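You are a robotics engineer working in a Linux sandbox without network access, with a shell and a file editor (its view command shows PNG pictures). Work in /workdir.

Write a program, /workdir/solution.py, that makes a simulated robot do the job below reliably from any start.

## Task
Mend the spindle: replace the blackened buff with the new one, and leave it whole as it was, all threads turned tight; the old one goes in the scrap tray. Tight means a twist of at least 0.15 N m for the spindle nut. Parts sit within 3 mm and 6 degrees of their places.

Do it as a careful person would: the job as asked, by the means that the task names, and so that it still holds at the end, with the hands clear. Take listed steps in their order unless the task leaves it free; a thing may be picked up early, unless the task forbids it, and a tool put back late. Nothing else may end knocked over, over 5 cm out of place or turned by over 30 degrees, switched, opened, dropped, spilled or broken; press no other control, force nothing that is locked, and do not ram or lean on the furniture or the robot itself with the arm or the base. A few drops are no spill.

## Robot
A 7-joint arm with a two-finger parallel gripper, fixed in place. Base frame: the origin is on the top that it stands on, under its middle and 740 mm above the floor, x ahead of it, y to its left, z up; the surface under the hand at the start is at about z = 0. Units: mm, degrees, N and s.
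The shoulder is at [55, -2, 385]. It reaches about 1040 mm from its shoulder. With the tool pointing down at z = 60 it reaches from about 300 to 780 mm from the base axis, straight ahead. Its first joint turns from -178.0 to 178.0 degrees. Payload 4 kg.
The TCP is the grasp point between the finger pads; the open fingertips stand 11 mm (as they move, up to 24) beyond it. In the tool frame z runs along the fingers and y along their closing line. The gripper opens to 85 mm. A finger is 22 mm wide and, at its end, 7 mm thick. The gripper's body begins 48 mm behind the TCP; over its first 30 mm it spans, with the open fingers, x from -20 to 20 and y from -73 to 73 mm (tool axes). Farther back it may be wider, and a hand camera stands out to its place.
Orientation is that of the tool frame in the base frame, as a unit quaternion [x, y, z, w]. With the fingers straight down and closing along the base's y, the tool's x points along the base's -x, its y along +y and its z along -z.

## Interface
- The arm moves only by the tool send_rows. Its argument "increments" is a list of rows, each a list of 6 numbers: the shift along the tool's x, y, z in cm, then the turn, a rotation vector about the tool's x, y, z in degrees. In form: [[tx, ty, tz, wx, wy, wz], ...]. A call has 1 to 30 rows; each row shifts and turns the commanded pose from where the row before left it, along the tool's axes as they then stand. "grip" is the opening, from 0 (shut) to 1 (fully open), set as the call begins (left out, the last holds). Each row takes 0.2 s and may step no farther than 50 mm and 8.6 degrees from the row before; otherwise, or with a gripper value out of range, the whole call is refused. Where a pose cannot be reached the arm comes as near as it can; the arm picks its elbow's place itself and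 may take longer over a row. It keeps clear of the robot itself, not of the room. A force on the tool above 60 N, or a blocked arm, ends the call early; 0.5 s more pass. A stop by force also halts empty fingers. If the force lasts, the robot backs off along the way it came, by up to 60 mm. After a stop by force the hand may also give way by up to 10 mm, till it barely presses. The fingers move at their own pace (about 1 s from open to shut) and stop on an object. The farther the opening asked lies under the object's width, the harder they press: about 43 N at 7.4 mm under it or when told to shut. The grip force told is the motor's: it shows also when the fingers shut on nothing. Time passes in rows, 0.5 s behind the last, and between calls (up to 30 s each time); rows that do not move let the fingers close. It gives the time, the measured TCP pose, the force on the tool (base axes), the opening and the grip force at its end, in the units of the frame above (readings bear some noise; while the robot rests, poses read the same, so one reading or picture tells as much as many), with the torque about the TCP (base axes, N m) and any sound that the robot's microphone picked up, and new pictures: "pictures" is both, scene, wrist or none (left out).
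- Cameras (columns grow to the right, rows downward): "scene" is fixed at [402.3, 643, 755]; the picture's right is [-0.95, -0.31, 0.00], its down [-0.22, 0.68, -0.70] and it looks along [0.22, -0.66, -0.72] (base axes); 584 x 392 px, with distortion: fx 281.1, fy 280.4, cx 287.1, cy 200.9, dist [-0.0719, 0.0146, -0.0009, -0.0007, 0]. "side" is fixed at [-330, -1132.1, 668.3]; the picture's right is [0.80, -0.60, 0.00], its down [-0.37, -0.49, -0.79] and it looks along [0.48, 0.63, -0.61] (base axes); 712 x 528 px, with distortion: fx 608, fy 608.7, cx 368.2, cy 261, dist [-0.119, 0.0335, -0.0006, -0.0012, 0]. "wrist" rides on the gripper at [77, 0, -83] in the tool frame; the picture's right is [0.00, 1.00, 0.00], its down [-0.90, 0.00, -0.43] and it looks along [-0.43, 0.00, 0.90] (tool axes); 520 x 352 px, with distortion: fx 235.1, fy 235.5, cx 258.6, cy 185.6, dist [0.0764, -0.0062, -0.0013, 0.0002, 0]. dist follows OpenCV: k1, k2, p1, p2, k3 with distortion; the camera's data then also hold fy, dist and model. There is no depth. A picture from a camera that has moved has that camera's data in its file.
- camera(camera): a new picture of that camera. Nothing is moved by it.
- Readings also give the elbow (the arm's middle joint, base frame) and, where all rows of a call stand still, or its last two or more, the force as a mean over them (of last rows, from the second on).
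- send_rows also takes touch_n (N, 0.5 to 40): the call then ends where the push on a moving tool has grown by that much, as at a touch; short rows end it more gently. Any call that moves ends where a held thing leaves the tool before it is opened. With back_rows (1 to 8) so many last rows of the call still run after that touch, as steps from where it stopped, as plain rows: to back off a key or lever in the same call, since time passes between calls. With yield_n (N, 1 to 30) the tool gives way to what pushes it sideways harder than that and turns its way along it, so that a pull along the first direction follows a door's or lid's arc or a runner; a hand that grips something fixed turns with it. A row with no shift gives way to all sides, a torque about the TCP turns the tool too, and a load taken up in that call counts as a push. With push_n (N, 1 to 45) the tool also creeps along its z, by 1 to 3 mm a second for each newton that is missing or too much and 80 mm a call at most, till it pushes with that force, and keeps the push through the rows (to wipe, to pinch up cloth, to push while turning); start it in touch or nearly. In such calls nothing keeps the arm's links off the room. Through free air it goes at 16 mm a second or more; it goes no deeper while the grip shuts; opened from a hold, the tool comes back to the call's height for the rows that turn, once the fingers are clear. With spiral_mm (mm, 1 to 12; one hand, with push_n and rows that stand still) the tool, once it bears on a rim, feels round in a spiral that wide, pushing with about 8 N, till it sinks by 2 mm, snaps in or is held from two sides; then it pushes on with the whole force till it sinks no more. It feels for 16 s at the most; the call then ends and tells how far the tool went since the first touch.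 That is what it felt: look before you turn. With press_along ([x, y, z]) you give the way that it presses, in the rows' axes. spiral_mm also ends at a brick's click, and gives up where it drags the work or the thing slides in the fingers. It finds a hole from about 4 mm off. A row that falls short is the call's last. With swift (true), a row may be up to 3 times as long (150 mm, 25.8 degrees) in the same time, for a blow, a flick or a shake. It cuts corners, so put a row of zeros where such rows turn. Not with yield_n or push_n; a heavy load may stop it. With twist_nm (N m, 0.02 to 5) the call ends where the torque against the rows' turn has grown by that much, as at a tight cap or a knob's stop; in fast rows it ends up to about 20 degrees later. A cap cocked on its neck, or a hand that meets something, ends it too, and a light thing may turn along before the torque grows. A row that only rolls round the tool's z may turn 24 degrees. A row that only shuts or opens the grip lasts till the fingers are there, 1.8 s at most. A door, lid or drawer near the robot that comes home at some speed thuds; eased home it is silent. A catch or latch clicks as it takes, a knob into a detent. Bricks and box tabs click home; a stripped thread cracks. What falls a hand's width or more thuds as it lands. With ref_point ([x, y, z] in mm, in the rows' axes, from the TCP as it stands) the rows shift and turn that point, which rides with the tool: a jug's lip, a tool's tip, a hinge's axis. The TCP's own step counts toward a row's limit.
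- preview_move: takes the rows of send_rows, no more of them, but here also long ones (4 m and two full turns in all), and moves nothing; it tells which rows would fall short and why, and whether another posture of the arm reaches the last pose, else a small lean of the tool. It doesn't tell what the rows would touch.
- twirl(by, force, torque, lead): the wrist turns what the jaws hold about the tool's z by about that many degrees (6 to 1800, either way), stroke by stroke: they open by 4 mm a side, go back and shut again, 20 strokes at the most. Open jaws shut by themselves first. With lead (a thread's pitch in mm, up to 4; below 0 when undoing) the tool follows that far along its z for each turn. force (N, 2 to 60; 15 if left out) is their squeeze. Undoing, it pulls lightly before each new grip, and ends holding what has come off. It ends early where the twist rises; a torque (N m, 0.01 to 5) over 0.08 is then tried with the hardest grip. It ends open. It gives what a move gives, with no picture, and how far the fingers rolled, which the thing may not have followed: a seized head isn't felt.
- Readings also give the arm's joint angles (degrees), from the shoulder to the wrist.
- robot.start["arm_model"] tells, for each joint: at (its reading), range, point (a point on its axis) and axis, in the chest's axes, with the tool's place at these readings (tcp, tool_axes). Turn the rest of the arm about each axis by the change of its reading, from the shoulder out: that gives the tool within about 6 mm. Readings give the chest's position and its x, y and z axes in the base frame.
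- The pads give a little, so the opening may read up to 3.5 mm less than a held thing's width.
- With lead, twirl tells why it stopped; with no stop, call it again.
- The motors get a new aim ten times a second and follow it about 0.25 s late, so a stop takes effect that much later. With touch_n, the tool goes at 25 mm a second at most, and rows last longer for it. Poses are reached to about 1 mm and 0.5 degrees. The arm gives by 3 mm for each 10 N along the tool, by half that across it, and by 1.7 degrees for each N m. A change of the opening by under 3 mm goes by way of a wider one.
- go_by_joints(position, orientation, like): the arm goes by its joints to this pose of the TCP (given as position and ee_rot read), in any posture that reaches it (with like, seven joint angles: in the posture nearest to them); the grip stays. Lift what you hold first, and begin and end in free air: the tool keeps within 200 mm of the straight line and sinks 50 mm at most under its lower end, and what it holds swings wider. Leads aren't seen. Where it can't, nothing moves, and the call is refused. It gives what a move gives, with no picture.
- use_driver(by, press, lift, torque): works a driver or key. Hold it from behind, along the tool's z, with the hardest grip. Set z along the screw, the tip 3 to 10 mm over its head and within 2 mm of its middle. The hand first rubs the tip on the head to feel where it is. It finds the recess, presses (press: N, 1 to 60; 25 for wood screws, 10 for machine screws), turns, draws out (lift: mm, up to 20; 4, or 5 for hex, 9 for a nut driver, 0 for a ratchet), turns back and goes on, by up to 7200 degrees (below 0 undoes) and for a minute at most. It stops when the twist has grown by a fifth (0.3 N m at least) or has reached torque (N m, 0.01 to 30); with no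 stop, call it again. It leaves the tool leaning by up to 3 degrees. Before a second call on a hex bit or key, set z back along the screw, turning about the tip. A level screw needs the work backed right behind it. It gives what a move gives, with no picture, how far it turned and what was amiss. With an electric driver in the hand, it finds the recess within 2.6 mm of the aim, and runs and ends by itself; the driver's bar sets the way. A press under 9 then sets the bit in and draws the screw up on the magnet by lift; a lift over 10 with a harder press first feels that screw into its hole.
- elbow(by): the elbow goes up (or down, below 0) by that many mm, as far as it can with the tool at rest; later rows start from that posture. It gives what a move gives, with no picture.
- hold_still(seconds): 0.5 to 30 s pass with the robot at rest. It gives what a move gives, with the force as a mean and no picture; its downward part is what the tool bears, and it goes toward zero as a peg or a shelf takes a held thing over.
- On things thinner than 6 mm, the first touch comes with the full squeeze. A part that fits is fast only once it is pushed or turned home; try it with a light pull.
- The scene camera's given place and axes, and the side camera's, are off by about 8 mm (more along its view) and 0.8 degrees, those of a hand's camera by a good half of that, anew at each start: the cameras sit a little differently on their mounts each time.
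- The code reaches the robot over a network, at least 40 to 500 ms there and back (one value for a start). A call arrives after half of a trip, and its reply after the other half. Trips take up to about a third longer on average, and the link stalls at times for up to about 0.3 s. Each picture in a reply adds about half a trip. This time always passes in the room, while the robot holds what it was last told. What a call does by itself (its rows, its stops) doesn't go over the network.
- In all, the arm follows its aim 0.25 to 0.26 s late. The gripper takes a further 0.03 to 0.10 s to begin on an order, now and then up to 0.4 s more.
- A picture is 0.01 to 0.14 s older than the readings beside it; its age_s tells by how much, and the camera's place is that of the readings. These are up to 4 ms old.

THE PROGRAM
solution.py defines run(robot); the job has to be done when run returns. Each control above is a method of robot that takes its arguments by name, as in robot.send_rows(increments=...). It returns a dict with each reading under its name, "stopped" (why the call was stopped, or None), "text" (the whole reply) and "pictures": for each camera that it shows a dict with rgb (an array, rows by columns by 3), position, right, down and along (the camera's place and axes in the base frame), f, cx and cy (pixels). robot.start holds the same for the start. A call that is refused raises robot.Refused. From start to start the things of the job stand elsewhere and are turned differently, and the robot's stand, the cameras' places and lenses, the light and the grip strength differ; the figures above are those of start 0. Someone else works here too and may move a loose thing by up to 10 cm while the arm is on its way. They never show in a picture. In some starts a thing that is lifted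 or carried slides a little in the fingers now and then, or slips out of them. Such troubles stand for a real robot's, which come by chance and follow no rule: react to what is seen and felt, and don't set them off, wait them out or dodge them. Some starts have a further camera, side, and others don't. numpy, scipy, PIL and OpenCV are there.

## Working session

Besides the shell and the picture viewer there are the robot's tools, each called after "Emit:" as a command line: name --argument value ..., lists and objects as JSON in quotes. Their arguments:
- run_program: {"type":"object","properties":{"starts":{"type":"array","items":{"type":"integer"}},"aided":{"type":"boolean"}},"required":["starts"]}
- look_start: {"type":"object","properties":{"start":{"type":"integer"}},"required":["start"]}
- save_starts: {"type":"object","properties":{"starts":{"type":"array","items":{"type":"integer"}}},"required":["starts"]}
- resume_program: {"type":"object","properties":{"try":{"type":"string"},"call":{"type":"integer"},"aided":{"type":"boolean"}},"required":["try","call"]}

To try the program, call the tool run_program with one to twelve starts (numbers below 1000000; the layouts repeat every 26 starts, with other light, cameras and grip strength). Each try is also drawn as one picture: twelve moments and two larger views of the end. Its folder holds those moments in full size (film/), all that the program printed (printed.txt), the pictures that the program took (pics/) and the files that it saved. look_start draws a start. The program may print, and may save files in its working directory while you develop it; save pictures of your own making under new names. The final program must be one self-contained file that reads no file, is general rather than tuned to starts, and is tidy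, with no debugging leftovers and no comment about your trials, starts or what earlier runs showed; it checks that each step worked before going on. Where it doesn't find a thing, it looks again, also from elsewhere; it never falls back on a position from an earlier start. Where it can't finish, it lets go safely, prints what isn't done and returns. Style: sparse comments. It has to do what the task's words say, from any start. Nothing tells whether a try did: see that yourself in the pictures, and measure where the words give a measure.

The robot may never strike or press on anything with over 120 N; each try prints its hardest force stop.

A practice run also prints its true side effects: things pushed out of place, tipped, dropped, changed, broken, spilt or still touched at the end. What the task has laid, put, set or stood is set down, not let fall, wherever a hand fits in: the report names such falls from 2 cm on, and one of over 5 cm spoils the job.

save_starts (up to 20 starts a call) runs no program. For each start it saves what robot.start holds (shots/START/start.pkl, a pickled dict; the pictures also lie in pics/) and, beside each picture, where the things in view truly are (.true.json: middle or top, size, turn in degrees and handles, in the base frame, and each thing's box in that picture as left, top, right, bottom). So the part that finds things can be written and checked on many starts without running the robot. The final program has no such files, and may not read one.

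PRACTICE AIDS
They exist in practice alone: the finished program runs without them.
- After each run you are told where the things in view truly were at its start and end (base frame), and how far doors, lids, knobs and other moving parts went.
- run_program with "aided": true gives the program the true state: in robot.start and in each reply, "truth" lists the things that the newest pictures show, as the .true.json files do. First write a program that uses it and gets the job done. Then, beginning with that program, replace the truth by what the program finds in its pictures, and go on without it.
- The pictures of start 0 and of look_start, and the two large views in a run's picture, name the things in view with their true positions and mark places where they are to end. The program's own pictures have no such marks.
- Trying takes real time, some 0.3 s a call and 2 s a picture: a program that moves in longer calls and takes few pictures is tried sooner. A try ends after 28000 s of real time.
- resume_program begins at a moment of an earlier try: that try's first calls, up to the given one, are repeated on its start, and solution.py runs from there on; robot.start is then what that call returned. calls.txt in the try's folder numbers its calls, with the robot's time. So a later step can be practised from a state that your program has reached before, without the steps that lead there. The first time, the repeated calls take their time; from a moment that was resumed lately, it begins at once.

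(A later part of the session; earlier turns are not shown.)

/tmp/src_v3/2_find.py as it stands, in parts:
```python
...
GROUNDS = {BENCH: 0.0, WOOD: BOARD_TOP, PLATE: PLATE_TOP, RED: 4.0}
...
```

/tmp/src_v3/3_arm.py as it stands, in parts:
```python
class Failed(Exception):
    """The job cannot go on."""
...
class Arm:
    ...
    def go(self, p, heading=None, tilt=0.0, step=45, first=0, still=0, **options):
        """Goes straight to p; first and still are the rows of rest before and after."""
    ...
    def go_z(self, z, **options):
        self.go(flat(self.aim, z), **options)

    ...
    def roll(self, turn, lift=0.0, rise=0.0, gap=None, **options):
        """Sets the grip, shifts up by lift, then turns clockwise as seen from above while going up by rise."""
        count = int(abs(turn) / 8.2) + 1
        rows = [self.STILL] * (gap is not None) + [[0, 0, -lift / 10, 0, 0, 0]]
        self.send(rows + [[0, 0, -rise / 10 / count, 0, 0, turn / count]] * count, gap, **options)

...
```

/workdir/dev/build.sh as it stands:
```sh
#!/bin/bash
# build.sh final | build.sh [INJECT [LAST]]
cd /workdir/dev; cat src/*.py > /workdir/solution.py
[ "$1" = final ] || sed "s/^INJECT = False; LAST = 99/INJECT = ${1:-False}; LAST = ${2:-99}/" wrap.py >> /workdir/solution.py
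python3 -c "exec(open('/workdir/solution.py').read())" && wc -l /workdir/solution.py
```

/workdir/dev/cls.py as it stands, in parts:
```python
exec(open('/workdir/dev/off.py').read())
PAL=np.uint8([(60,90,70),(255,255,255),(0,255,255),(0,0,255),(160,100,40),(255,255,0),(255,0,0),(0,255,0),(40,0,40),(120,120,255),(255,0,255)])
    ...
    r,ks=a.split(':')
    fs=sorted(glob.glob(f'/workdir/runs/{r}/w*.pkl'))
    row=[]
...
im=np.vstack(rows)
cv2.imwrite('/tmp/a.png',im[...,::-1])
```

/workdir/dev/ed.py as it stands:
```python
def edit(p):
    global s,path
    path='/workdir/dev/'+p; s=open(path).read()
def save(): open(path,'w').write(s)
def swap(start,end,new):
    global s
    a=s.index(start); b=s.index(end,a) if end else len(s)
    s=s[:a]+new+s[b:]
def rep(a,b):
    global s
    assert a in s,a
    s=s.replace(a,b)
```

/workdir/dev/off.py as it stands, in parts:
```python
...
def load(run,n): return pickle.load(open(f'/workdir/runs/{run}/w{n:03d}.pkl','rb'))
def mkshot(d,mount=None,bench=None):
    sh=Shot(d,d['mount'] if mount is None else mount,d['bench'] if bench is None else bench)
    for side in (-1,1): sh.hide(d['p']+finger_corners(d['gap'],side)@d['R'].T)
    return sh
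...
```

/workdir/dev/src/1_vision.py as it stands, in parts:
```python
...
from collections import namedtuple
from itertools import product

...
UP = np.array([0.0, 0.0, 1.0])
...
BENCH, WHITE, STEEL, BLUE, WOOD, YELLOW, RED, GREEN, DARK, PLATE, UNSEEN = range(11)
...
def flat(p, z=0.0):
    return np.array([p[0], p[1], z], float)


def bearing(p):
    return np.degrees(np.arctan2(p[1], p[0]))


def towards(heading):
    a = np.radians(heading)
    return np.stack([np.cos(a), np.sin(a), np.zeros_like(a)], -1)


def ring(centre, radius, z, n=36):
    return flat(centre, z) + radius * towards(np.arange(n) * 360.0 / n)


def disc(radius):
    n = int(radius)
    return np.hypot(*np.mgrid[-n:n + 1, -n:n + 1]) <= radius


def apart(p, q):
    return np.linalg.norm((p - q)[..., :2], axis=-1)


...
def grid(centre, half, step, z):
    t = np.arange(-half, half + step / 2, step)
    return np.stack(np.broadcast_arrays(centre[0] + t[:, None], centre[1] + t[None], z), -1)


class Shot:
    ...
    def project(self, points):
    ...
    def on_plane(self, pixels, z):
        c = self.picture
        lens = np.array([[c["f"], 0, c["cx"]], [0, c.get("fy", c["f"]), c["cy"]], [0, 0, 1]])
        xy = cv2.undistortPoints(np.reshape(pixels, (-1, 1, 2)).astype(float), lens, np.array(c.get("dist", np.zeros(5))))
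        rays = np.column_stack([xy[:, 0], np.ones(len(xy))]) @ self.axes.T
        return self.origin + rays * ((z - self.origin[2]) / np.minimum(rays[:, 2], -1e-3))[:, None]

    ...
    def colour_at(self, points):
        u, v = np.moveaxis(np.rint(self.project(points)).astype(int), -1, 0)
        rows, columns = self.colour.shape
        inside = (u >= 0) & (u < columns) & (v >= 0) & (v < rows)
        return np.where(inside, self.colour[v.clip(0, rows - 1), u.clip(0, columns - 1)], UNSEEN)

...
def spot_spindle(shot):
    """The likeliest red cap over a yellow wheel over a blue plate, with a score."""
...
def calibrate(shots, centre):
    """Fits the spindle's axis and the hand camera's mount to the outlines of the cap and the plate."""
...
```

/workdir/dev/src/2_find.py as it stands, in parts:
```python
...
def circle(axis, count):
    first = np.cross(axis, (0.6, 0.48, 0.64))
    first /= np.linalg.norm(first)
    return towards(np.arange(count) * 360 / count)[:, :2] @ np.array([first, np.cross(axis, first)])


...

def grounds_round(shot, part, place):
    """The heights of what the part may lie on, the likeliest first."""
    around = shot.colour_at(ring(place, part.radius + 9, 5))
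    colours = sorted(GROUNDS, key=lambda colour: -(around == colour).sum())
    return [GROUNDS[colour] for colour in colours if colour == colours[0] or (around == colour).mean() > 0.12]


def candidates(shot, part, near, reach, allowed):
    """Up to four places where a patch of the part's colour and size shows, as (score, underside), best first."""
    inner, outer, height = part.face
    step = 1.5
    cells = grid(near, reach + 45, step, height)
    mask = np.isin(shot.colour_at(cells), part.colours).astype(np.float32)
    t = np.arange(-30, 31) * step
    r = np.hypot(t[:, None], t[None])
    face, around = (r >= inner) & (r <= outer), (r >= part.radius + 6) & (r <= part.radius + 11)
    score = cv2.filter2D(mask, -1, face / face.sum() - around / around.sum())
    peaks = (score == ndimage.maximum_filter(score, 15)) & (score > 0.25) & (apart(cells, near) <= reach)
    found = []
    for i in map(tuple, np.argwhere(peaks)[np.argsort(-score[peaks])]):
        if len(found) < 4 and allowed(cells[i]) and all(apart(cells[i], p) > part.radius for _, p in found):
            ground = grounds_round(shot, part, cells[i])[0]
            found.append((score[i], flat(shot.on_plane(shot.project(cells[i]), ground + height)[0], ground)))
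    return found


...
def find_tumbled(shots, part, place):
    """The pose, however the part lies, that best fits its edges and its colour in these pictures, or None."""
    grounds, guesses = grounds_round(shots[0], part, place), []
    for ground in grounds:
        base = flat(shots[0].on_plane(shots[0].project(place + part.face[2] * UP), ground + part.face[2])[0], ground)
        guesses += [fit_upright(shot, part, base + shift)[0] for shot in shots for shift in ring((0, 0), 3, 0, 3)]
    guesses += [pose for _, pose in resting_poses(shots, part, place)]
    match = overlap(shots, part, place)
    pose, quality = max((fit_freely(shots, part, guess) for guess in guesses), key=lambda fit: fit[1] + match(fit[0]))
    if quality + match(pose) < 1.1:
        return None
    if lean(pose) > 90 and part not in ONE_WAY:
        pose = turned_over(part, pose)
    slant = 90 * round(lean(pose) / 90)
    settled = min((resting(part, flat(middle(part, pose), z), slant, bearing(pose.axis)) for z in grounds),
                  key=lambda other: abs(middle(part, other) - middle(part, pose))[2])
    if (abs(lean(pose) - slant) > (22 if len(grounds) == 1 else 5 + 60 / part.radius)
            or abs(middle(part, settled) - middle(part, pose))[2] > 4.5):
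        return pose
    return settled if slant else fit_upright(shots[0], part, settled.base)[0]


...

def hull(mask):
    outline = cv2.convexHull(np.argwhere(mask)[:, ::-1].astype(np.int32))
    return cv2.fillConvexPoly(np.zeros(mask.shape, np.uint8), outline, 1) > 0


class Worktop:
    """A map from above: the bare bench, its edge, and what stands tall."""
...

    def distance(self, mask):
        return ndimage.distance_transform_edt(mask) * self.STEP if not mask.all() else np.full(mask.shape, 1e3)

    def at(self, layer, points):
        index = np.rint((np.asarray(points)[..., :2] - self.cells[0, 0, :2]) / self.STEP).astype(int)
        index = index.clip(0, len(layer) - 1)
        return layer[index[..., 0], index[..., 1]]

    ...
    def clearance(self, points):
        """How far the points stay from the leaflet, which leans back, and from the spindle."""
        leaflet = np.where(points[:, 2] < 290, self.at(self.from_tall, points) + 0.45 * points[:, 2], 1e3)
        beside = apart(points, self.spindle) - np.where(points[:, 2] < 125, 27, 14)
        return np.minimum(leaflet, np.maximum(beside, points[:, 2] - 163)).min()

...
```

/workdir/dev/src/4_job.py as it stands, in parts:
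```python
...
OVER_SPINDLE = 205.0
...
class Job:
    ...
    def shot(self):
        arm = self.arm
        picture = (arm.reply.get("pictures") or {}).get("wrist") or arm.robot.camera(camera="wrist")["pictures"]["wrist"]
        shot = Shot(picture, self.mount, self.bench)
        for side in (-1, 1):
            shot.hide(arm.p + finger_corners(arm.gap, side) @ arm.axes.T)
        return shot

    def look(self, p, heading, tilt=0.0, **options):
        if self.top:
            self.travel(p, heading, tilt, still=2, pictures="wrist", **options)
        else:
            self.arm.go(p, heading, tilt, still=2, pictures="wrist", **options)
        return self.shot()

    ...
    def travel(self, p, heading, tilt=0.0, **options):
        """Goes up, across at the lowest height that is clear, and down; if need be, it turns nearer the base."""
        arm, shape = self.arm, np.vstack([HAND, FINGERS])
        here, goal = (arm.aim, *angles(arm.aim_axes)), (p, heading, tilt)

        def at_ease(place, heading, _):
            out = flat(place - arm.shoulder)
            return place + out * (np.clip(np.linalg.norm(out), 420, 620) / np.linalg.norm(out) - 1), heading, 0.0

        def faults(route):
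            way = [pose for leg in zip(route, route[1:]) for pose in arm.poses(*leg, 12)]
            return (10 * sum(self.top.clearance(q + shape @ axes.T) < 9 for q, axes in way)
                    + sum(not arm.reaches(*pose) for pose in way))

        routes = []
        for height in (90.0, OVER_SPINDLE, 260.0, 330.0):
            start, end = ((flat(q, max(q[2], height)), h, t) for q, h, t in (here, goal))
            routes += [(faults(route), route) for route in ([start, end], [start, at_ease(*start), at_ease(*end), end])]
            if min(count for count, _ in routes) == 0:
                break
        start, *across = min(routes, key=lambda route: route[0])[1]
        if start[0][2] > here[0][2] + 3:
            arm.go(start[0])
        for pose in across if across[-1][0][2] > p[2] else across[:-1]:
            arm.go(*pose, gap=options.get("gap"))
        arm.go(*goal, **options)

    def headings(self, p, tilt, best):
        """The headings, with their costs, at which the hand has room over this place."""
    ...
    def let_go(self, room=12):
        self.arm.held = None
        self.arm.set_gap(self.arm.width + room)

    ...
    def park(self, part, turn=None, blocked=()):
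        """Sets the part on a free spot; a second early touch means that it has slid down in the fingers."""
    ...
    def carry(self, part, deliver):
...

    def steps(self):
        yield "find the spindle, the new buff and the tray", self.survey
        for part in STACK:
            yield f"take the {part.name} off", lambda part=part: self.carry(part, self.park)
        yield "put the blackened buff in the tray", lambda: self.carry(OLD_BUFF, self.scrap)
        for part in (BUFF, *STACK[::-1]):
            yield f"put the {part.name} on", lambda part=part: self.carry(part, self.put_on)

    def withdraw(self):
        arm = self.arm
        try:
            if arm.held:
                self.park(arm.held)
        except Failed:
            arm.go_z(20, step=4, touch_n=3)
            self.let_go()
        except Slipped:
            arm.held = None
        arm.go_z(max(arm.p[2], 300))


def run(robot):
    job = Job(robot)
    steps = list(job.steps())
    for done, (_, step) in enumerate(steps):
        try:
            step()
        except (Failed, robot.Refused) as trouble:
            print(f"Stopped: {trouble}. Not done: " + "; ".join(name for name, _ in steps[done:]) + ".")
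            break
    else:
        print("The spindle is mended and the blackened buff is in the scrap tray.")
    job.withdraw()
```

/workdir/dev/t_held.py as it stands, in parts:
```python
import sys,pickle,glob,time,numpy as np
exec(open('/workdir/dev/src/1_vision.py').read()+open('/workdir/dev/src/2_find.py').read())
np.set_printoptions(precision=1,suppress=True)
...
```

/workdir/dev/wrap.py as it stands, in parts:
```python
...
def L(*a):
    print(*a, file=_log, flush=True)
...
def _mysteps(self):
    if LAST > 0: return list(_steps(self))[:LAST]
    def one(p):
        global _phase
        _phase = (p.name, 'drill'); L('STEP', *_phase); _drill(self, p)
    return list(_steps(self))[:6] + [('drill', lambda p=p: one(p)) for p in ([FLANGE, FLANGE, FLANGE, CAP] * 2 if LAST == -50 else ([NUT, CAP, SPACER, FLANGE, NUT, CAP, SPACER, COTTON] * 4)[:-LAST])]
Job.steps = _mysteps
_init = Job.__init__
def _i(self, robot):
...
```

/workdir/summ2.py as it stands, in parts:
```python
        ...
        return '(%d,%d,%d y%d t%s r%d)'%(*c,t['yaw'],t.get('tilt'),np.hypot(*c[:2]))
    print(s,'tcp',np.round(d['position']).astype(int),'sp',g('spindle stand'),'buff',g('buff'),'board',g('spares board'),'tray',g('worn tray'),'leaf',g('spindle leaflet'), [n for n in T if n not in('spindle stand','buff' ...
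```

```bash
cd /workdir && cat > dev/maps.py <<'E'
exec(open('/workdir/dev/off.py').read())
import re
ims=[]
for r in sys.argv[1:]:
    ds=[pickle.load(open(f,'rb')) for f in sorted(glob.glob(f'/workdir/runs/{r}/w*.pkl'))[:20]]
    ds=[x for x in ds if x['bench'] is None][-5:]
    shots=[mkshot(x) for x in ds]
    sc,c=spot_spindle(shots[3]); sp,yaw,mount,q=calibrate(shots,c)
    top=Worktop(shots,sp,np.array([55,0,385.]))
    seen=np.array([s.colour_at(top.cells)!=UNSEEN for s in shots]).any(0)
    im=np.zeros(top.bare.shape+(3,),np.uint8); im[seen]=(70,70,70); im[top.from_edge>0]+=np.uint8((0,30,0)); im[top.bare]=(60,140,90); im[top.from_tall<0]=(255,255,255); im[top.from_board==0]=(160,100,40)
    T={}
    for x in ds: T.update(x['truth'])
    im=cv2.resize(im,None,fx=1.8,fy=1.8,interpolation=cv2.INTER_NEAREST)
    px=lambda p:tuple(np.rint(((np.array(p)[:2]-top.cells[0,0,:2])/4*1.8)[::-1]).astype(int).tolist())
    t=T.get('spindle leaflet')
    if t:
        if not ims: print(t)
        c=np.array(t['centre']); a=towards(t['turn']) if 'turn' in t else towards(t['yaw']); b=np.cross(UP,a); s=np.array(t['size'])/2
        cv2.polylines(im,[np.array([px(c+i*s[0]*a+j*s[1]*b) for i,j in((1,1),(1,-1),(-1,-1),(-1,1))])],True,(255,0,0),1)
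    cv2.circle(im,px(sp),6,(0,0,255),-1); cv2.circle(im,px((0,0)),10,(255,255,0),1)
    cv2.putText(im,r,(5,15),0,0.5,(255,255,0))
    ims.append(im)
while len(ims)%4: ims.append(ims[0]*0)
cv2.imwrite('/tmp/a.png',np.vstack([np.hstack(ims[i:i+4]) for i in range(0,len(ims),4)])[...,::-1])
E
python3 dev/maps.py $(cd runs; ls -d 021_*)
```

```text
{'name': 'spindle leaflet', 'centre': [169.0, 671.0, 133.0], 'size': [420.0, 193.0, 265.0], 'yaw': 39.0, 'tilt': 0, 'foot_top_z': [0.0, 265.0]}
```

View /tmp/a.png

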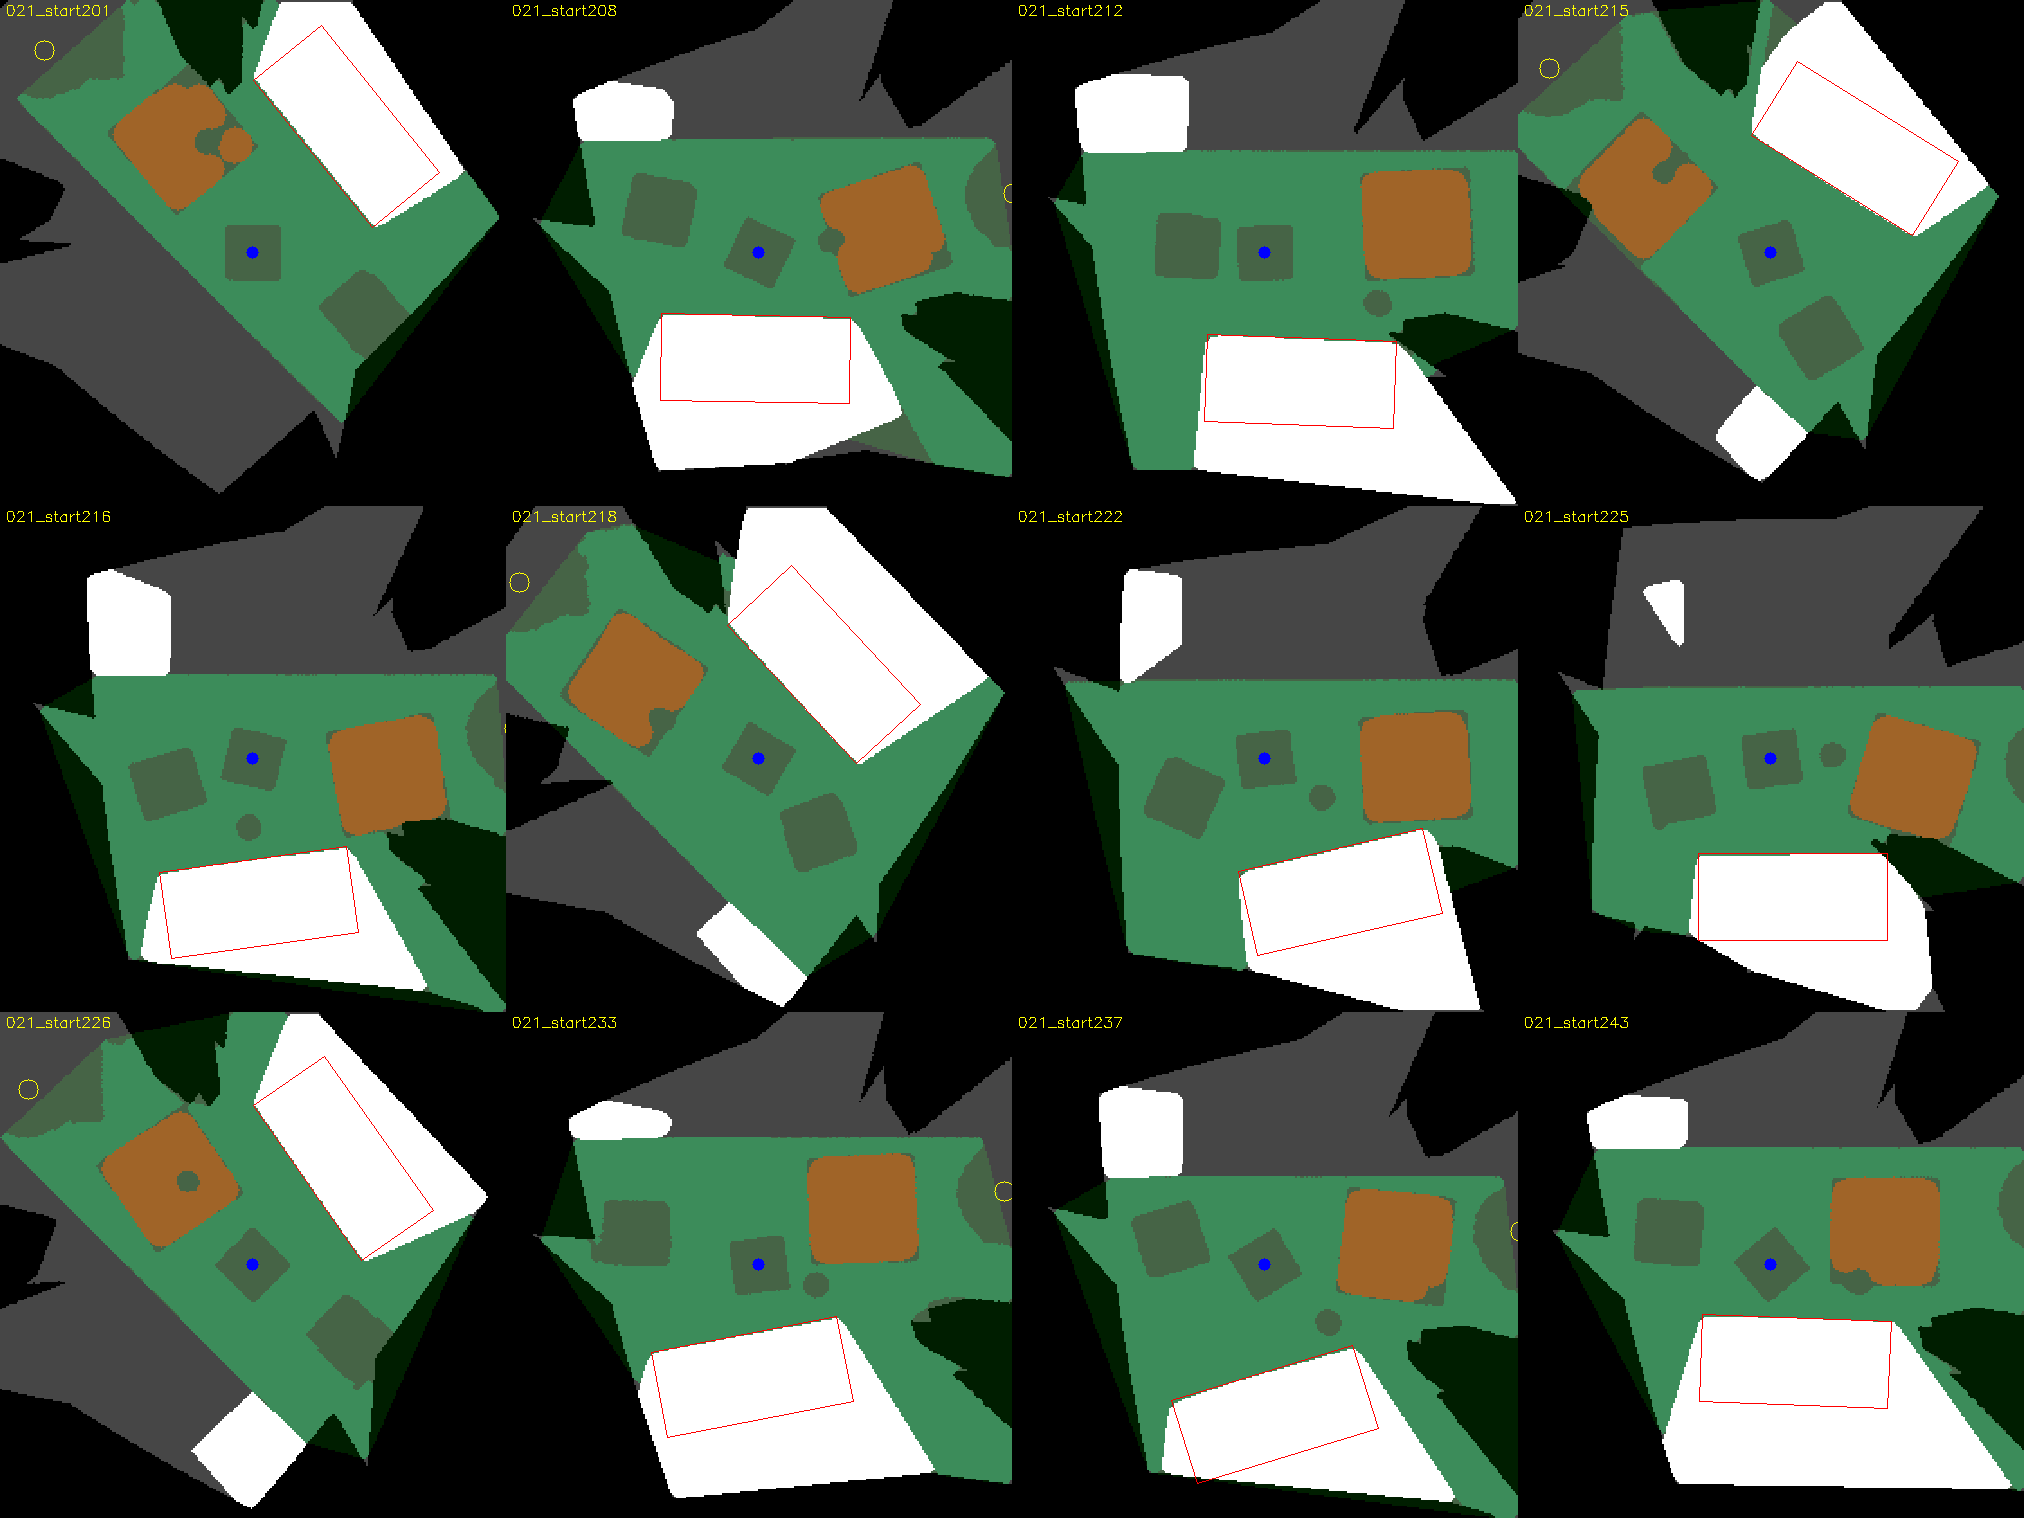

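```bash
cd /workdir && cat runs/*/calls.txt 2>/dev/null | head -5; cat runs/01[2-7]*/log.txt | grep -oE "\] [a-z][a-z' ,]{8,}.*$" | sed 's/[0-9.]\+/N/g' | cut -c1-70 | sort | uniq -c | sort -rn | head -30; grep -n "78\.\|force on" runs/017_start12/log.txt | head; ls runs/017_start22; cat runs/017_start22/printed.txt | tail
```

```text
1 3.3 s send_rows
2 4.2 s send_rows
3 5.2 s send_rows
4 5.4 s camera
5 7.1 s send_rows
    278 ] the force on the tool changed by a  
     15 ] the held thing left the tool (inje  
      5 ] the torque grew by the amount aske  
      5 ] the held thing left the tool; the   
      4 ] it sank and bears again, or is hel  
      1 ] the held thing left the tool; the  thud 
      1 ] the force on the tool passed its l  
26:    # find_tray () -> ([  78.63 -790.98    0.  ] 2.39)
35:9 30.1 survey/locate/measure/close_view/look/travel/go 11 {'grip': 70} [ 278.2 -655.9  206.3] h253 t-0 F [ 0.6 -0.4  0. ] Mz 0.02 g 70.6 q [-12  11  82 -39]   
42:12 40.0 survey/locate/measure/close_view/look/travel/go 5 {'grip': 70} [ 528.  -360.   182.1] h-34 t3 F [-0.9  0.6  2.1] Mz 0.03 g 75.5 q [-31  26  56 -13] the force on the tool passed its l  
52:17 61.5 survey/locate/sightings/views_round/look/travel/go 11  [  24.  -678.2  333.7] h-88 t15 F [-0.2 -0.2  0.4] Mz -0.02 g 85.1 q [-33  27  68  -8]   
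69:30 93.0 _c/park/set_down/travel/go 4  [  -7.4 -678.1   62.1] h269 t0 F [0.3 0.  0.3] Mz 0.02 g 17.6 q [-8  9 63  1]   
70:31 96.7 _c/park/set_down/go 13 {'touch_n': 3} [  -6.1 -678.    28.8] h269 t0 F [ 0.8  0.2 -0.4] Mz 0.03 g 17.6 q [-8  9 61  1] the force on the tool changed by a  
71:32 98.5 _c/park/set_down/let_go/set_gap 1 {'grip': 30} [  -6.2 -678.1   28.8] h269 t0 F [-0.1 -0.3  0.4] Mz 0.0 g 29.7 q [-8  9 61  1]   
76:34 101.1 _c/take_off/arrive/look/travel/go 3  [  -4.8 -678.   205.3] h269 t0 F [-0.9  0.  -0.7] Mz -0.05 g 29.7 q [-8  7 78  2]   
124:77 278.6 _c/take_off/unscrew/rewind/go_exactly/go 3  [  21.  -544.9  159.5] h200 t-0 F [-0.1 -0.1  0.2] Mz 0.0 g 35.7 q [  8  -8  50 -59]   
139:88 302.8 _c/park/set_down/go 13 {'touch_n': 3} [ 153.  -572.8   25.2] h45 t0 F [-0.1  0.8  0.5] Mz -0.03 g 27.0 q [-36  46  50  96] the force on the tool changed by a  
calls.txt
film
film.png
log.txt
pics
printed.txt
solution.py
w001.pkl
w002.pkl
w004.pkl
w005.pkl
w006.pkl
w007.pkl
w019.pkl
w076.pkl
w088.pkl
w101.pkl
w114.pkl
w127.pkl
w128.pkl
w129.pkl
    try: _carry(self, part, dropit)
         ~~~~~~^^^^^^^^^^^^^^^^^^^^
  File "solution.py", line 1281, in carry
    self.fetch(part)
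    ~~~~~~~~~~^^^^^^
  File "solution.py", line 1034, in fetch
    missed, unfit = [], unfit + [pose.base] * (lean(pose) == 0)
                                ~~~~~~~~~~~~^~~~~~~~~~~~~~~~~~~
TypeError: can't multiply sequence by non-int of type 'numpy.bool'
```

```bash
cd /workdir && cp -r dev/src /tmp/src_v4 && cat > /tmp/p.py <<'E'
exec(open('/workdir/dev/ed.py').read())
edit('src/2_find.py')
rep('''def grounds_round(shot, part, place):
    """The heights of what the part may lie on, the likeliest first."""
    around = shot.colour_at(ring(place, part.radius + 9, 5))
    colours = sorted(GROUNDS, key=lambda colour: -(around == colour).sum())
    return [GROUNDS[colour] for colour in colours if colour == colours[0] or (around == colour).mean() > 0.12]
''','''def grounds_round(shot, part, place):
    """The heights of what the part may lie on, the likeliest first; none on the leaflet or the floor."""
    around = shot.colour_at(ring(place, part.radius + 9, 5))
    counts = sorted((((around == colour).sum(), z) for colour, z in GROUNDS.items()), reverse=True)
    if sum(count for count, _ in counts) <= 0.25 * (around != UNSEEN).sum():
        return []
    return [z for count, z in counts if count >= min(counts[0][0], 5)]
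''')
rep('''        if len(found) < 4 and allowed(cells[i]) and all(apart(cells[i], p) > part.radius for _, p in found):
            ground = grounds_round(shot, part, cells[i])[0]
            found.append((score[i], flat(shot.on_plane(shot.project(cells[i]), ground + height)[0], ground)))
''','''        if len(found) < 4 and allowed(cells[i]) and all(apart(cells[i], p) > part.radius for _, p in found):
            for ground in grounds_round(shot, part, cells[i])[:1]:
                found.append((score[i], flat(shot.on_plane(shot.project(cells[i]), ground + height)[0], ground)))
''')
rep('''grounds, guesses = grounds_round(shots[0], part, place), []''','''grounds, guesses = grounds_round(shots[0], part, place) or [place[2]], []''')
swap('''def hull(mask):''','''    def distance(self, mask):''','''def largest_hull(mask):
    """The convex outline of the mask's largest patch, as a mask and as corners."""
    labels = ndimage.label(mask)[0]
    cells = np.argwhere(labels == np.bincount(labels[labels > 0]).argmax())
    corners = cv2.convexHull(cells[:, ::-1].astype(np.int32))
    return cv2.fillConvexPoly(np.zeros(mask.shape, np.uint8), corners, 1) > 0, cv2.approxPolyDP(corners, 2, True)[:, 0]


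class Worktop:
    """A map from above: the bare bench, its edge, the board and the leaflet."""

    STEP, HALF = 4.0, 560

    def __init__(self, shots, spindle, shoulder):
        self.spindle, self.shoulder = spindle, shoulder
        self.cells = grid(spindle, self.HALF, self.STEP, 0.0)
        seen = np.array([shot.colour_at(self.cells) for shot in shots])
        bare, wood = (seen == BENCH).any(0), (seen == WOOD).any(0)
        pale = ndimage.binary_opening((seen == WHITE).any(0) & ~bare & ~wood, disc(2))
        tall, self.behind_foot = np.zeros(bare.shape, bool), np.zeros(bare.shape)
        if pale.sum() * self.STEP ** 2 > 100 ** 2:
            tall, corners = largest_hull(ndimage.binary_closing(pale, disc(1)))
            corners = self.cells[corners[:, 1], corners[:, 0]]
            outward = np.cross(UP, np.roll(corners, -1, 0) - corners)
            foot = outward[((spindle - corners) * outward).sum(1).argmax()]
            along = self.cells @ foot / np.linalg.norm(foot)
            self.behind_foot = along[tall].max() - along
        self.bare = ndimage.binary_opening(~ndimage.binary_opening(~bare, disc(1)), disc(2)) & ~tall
        self.from_tall = self.distance(~tall) - self.distance(tall)
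        self.from_edge = self.distance(largest_hull(self.bare)[0])
        self.from_board = self.distance(~ndimage.binary_opening(wood & ~bare & ~tall, disc(8)))

''')
rep('''        leaflet = np.where(points[:, 2] < 290, self.at(self.from_tall, points) + 0.45 * points[:, 2], 1e3)
''','''        leaflet = np.maximum(self.at(self.from_tall, points), 0.45 * points[:, 2] - self.at(self.behind_foot, points))
        leaflet[points[:, 2] > 290] = 1e3
''')
save()
E
python3 /tmp/p.py; cat > /tmp/t.py <<'E'
exec(open('/workdir/dev/off.py').read())
import os
for r in sorted(os.listdir('/workdir/runs')):
    fs=sorted(glob.glob(f'/workdir/runs/{r}/w*.pkl'))[:20]
    if len(fs)<5: continue
    ds=[pickle.load(open(f,'rb')) for f in fs]
    if 'bench' not in ds[0]: continue
    ds=[x for x in ds if x['bench'] is None][-5:]
    shots=[mkshot(x) for x in ds]
    sc,c=spot_spindle(shots[3]); sp,yaw,mount,q=calibrate(shots,c)
    top=Worktop(shots,sp,np.array([55,0,385.]))
    T={}
    for x in ds: T.update(x['truth'])
    t=T.get('spindle leaflet')
    if not t: continue
    c=np.array(t['centre']); a=towards(t['yaw']); b=np.cross(UP,a); s=np.array(t['size'])/2
    pts=np.array([c+i*s[0]*a+j*s[1]*b for i,j in((1,-1),(0,-1),(-1,-1),(1,1),(-1,1))])
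    print(r,top.at(top.behind_foot,pts),top.at(top.from_tall,pts))
E
python3 /tmp/t.py
```

```text
011_start0 [  0.46   0.38   0.38 192.5  192.43] [  5.66  -4.     4.   -30.46 -98.39]
011_start13 [  0.    -1.13  -2.52 192.37 189.85] [  8.94   4.     5.66 -28.28 -92.35]
011_start24 [  0.11   2.94   0.11 192.51 195.3 ] [   4.     -5.66    4.    -31.24 -102.53]
011_start4 [ -2.92  -3.07  -3.07 193.09 188.94] [  11.31    4.      8.    -39.4  -114.4 ]
012_start0 [  0.43   0.31   0.27 192.47 192.31] [  5.66  -4.     4.   -32.25 -98.39]
012_start13 [  1.57  -0.42  -2.69 193.95 189.69] [  5.66   4.     5.66 -28.28 -92.78]
012_start18 [  1.63   0.08  -1.47 193.63 190.53] [  5.66   4.     4.   -43.08 -62.23]
012_start24 [  2.31   3.69  -0.58 194.72 194.6 ] [   4.     -5.66    4.    -28.84 -102.53]
012_start4 [ -3.07  -3.23  -3.23 192.93 188.78] [  11.31    4.      8.    -39.4  -114.4 ]
012_start8 [  1.62  -0.12  -1.85 195.61 188.18] [  8.94   4.     8.   -32.   -75.15]
013_start1 [  1.12  -0.35  -1.81 193.53 193.53] [  4.     4.     5.66 -22.63 -92.  ]
013_start14 [ -2.01   1.52   6.04 191.04 198.1 ] [  8.94  -4.    86.53 -26.83  25.3 ]
013_start21 [ -1.66  -1.66   0.68 190.38 192.72] [   5.66    4.      4.    -53.81 -116.  ]
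013_start5 [  1.74   3.04   0.43 194.8  193.5 ] [  8.94  -4.     4.   -14.42 -82.07]
014_start17 [ -0.04   1.92   3.92 191.95 195.92] [   4.     -4.      4.    -36.22 -107.33]
014_start2 [ -2.9   -2.75  -2.6  192.44 192.74] [   5.66    5.66    5.66  -57.27 -116.48]
014_start9 [  0.08   1.52  -1.18 192.24 194.98] [   5.66   -4.      4.    -52.61 -126.49]
016_start17 [ -0.04   1.92   3.92 191.95 195.92] [   4.     -4.      4.    -36.22 -107.33]
016_start2 [ -2.41  -2.26  -2.11 192.93 193.23] [   5.66    4.      4.    -57.27 -116.48]
016_start7 [  0.43  -1.09  -2.6  192.49 191.59] [  4.     4.     8.94   4.   -69.86]
016_start9 [ -0.38   1.61  -0.5  191.77 195.65] [   5.66   -4.      4.    -52.61 -125.6 ]
017_start12 [  5.05   0.5   -3.15 197.22 189.02] [  5.66   4.     5.66 -23.32 -28.  ]
017_start22 [ -0.63  -2.59  -4.55 191.36 191.48] [  8.   4.   8. -32. -60.]
021_start201 [ -2.17  -1.87  -1.57 188.36 188.96] [  5.66   4.     4.   -28.84 -56.  ]
021_start208 [ -0.08  -0.15  -0.15 191.96 191.89] [  5.66   4.     4.   -50.6  -69.86]
021_start212 [  5.75  -1.06  -3.67 197.7  192.48] [   8.94    4.      8.    -20.   -128.06]
021_start215 [  3.09  -0.15  -1.24 195.12 190.79] [  4.     4.     5.66 -25.3  -60.  ]
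021_start216 [ -1.92   1.73   5.39 192.11 195.46] [  5.66  -4.     4.   -12.   -75.15]
021_start218 [  1.13   1.13  -1.58 193.54 190.82] [   4.     -4.      5.66  -34.41 -125.6 ]
021_start222 [  0.78   0.39   0.   192.95 193.08] [  8.94  -4.     4.   -26.83 -28.  ]
021_start225 [ -4.12   2.     8.23 187.8  200.15] [  5.66  -4.    11.31   4.   -88.81]
021_start226 [ -0.72  -0.23   0.26 191.31 192.29] [  5.66   4.     4.   -41.18 -53.81]
021_start233 [  1.66   0.42  -0.81 193.8  190.6 ] [  5.66  -4.     4.   -36.88 -73.43]
021_start237 [  0.8   -0.8   -2.4  196.96 189.92] [  8.94   4.     8.    17.89 -61.06]
021_start243 [  0.34   1.77   3.07 192.49 195.23] [   5.66   -4.     -4.    -53.37 -126.49]
```

```bash
cd /workdir && cat > /tmp/p.py <<'E'
exec(open('/workdir/dev/ed.py').read())
edit('src/2_find.py')
rep('''            self.behind_foot = along[tall].max() - along
''','''            self.behind_foot = along[tall].max() - along
            tall |= (seen == UNSEEN).all(0) & (self.behind_foot > 0)
''')
edit2=s; save()
edit('src/4_job.py')
rep('''        start, *across = min(routes, key=lambda route: route[0])[1]
        if start[0][2] > here[0][2] + 3:
            arm.go(start[0])
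        for pose in across if across[-1][0][2] > p[2] else across[:-1]:
            arm.go(*pose, gap=options.get("gap"))
        arm.go(*goal, **options)
''','''        start, *across = min(routes, key=lambda route: route[0])[1]
        if start[0][2] > here[0][2] + 3:
            arm.go(start[0])
        for pose in [*(across if across[-1][0][2] > p[2] else across[:-1]), goal]:
            arm.go(*pose, **(options if pose is goal else {"gap": options.get("gap")}))
            if "passed its limit" in (arm.stopped or ""):
                raise Failed("the hand met something on its way")
''')
rep('''            yield f"put the {part.name} on", lambda part=part: self.carry(part, self.put_on)
''','''            yield f"put the {part.name} on", lambda part=part: self.carry(part, self.put_on)
        yield "see that the spindle stands whole", self.inspect
''')
rep('''    def steps(self):''','''    def inspect(self):
        for turn in (0, 60, -60):
            score, place = spot_spindle(self.look(flat(self.spindle, OVER_SPINDLE), bearing(self.spindle) + turn, gap=85))
            if score > 0.25 and apart(place, self.spindle) < 6:
                return
        raise Failed("the cap does not show on the spindle")

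    def steps(self):''')
swap('''    def withdraw(self):''',None,'''    def withdraw(self):
        """Sets down what the hand still holds and lifts the hand clear."""
        arm = self.arm
        with suppress(Slipped):
            try:
                if arm.held:
                    self.park(arm.held)
            except Failed:
                arm.go_z(10, step=4, touch_n=3)
                self.let_go()
        arm.held = None
        arm.go_z(max(arm.p[2], 300))


def run(robot):
    job = Job(robot)
    steps = list(job.steps())
    for done, (_, step) in enumerate(steps):
        try:
            step()
        except Exception as trouble:
            print(f"Stopped: {trouble}. Not done: " + "; ".join(name for name, _ in steps[done:]) + ".")
            break
    else:
        print("The spindle is mended and the blackened buff is in the scrap tray.")
    job.withdraw()
''')
save()
edit('src/1_vision.py')
rep('from itertools','from contextlib import suppress\nfrom itertools')
save()
edit('wrap.py')
rep('''Job.steps = _mysteps
''','''def _logged(f):
    def g():
        try: f()
        except Exception: L(_tb.format_exc()); raise
    return g
Job.steps = lambda self: [(n, _logged(f)) for n, f in _mysteps(self)]
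''')
save()
E
python3 /tmp/p.py; grep -h "passed its" runs/017_start12/calls.txt | head -2; grep -rho "the force on the tool passed its l[a-z ;,0-9]*" runs/*/printed.txt /workdir/runs/*/calls.txt | head -3; python3 dev/maps.py 013_start14 016_start7 021_start237 021_start225 017_start12 021_start222 021_start215 021_start201
```

```text
{'name': 'spindle leaflet', 'centre': [300.0, -492.0, 133.0], 'size': [420.0, 193.0, 265.0], 'yaw': -77.0, 'tilt': 0, 'foot_top_z': [0.0, 265.0]}
```

View /tmp/a.png

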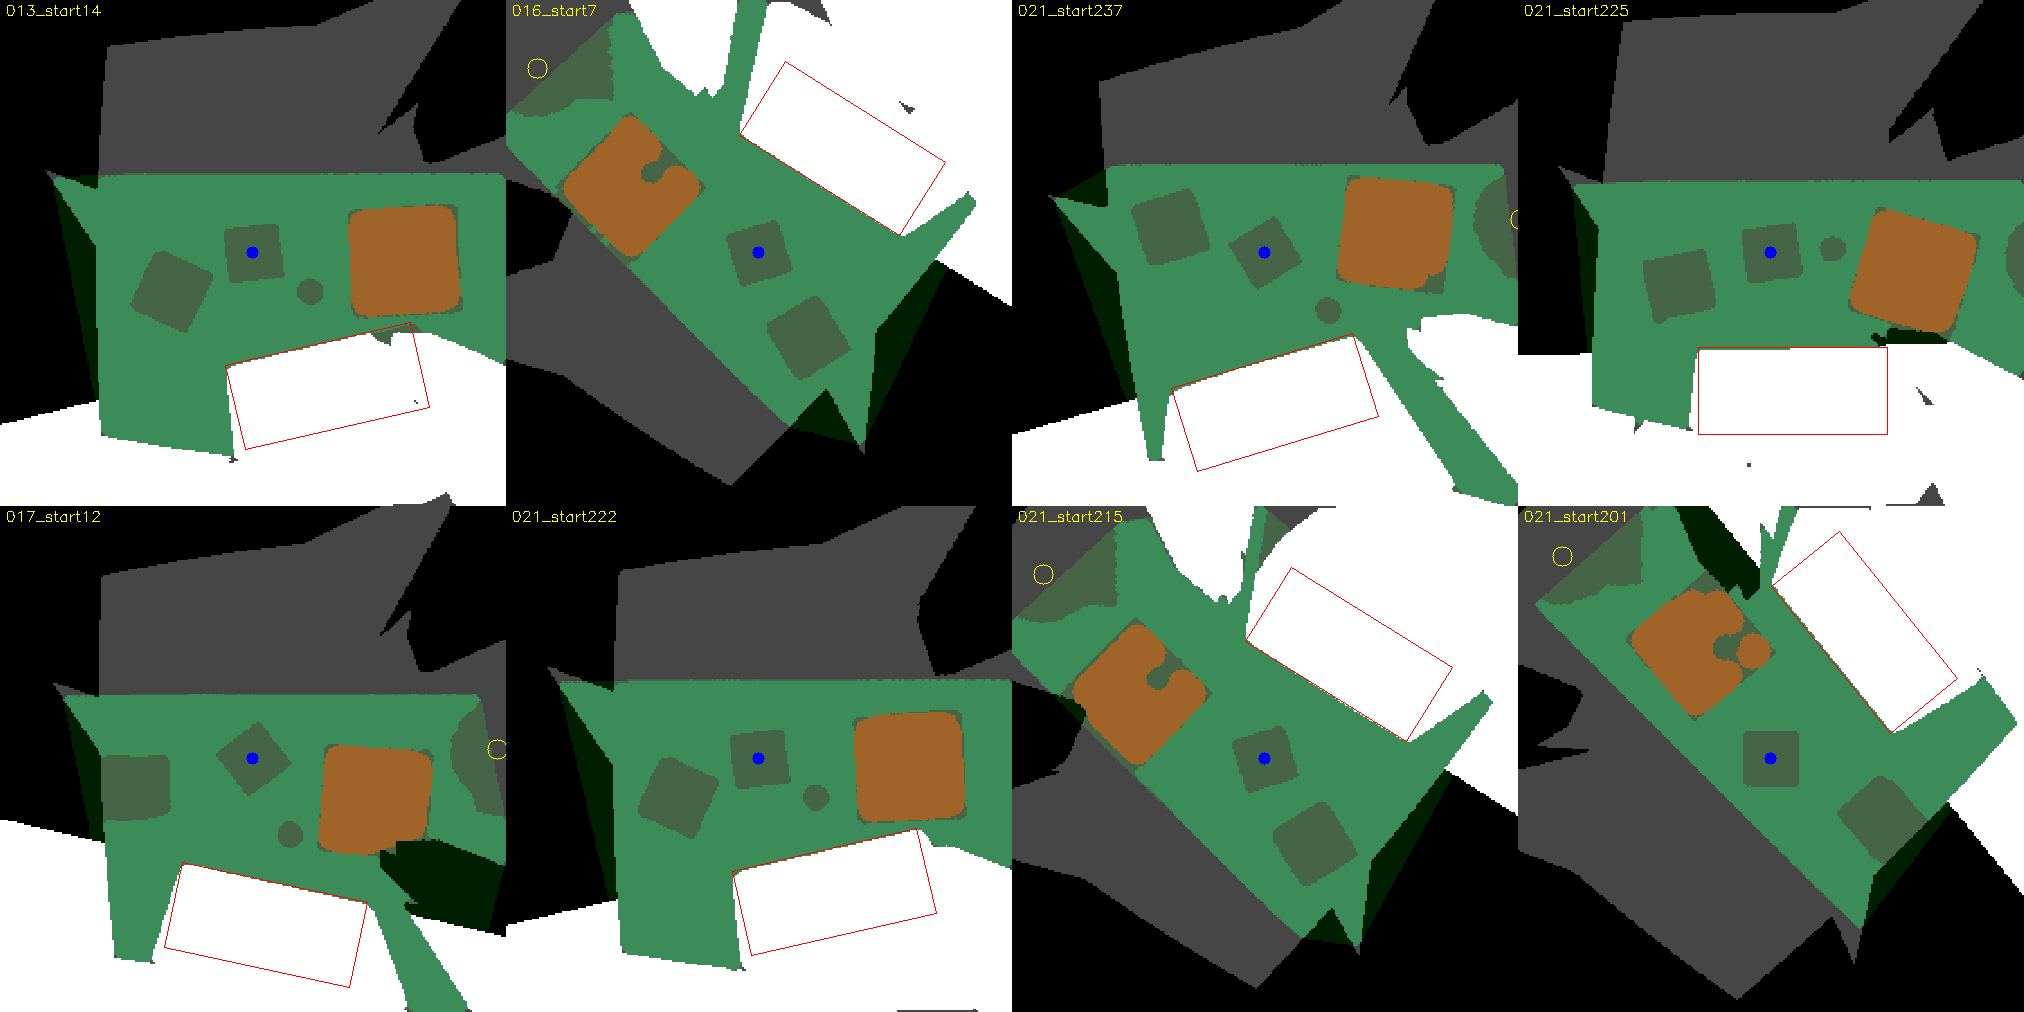

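```bash
cd /workdir && sed -i 's/"passed its limit"/"passed its"/' dev/src/4_job.py && dev/build.sh
```

```text
1466 /workdir/solution.py
```

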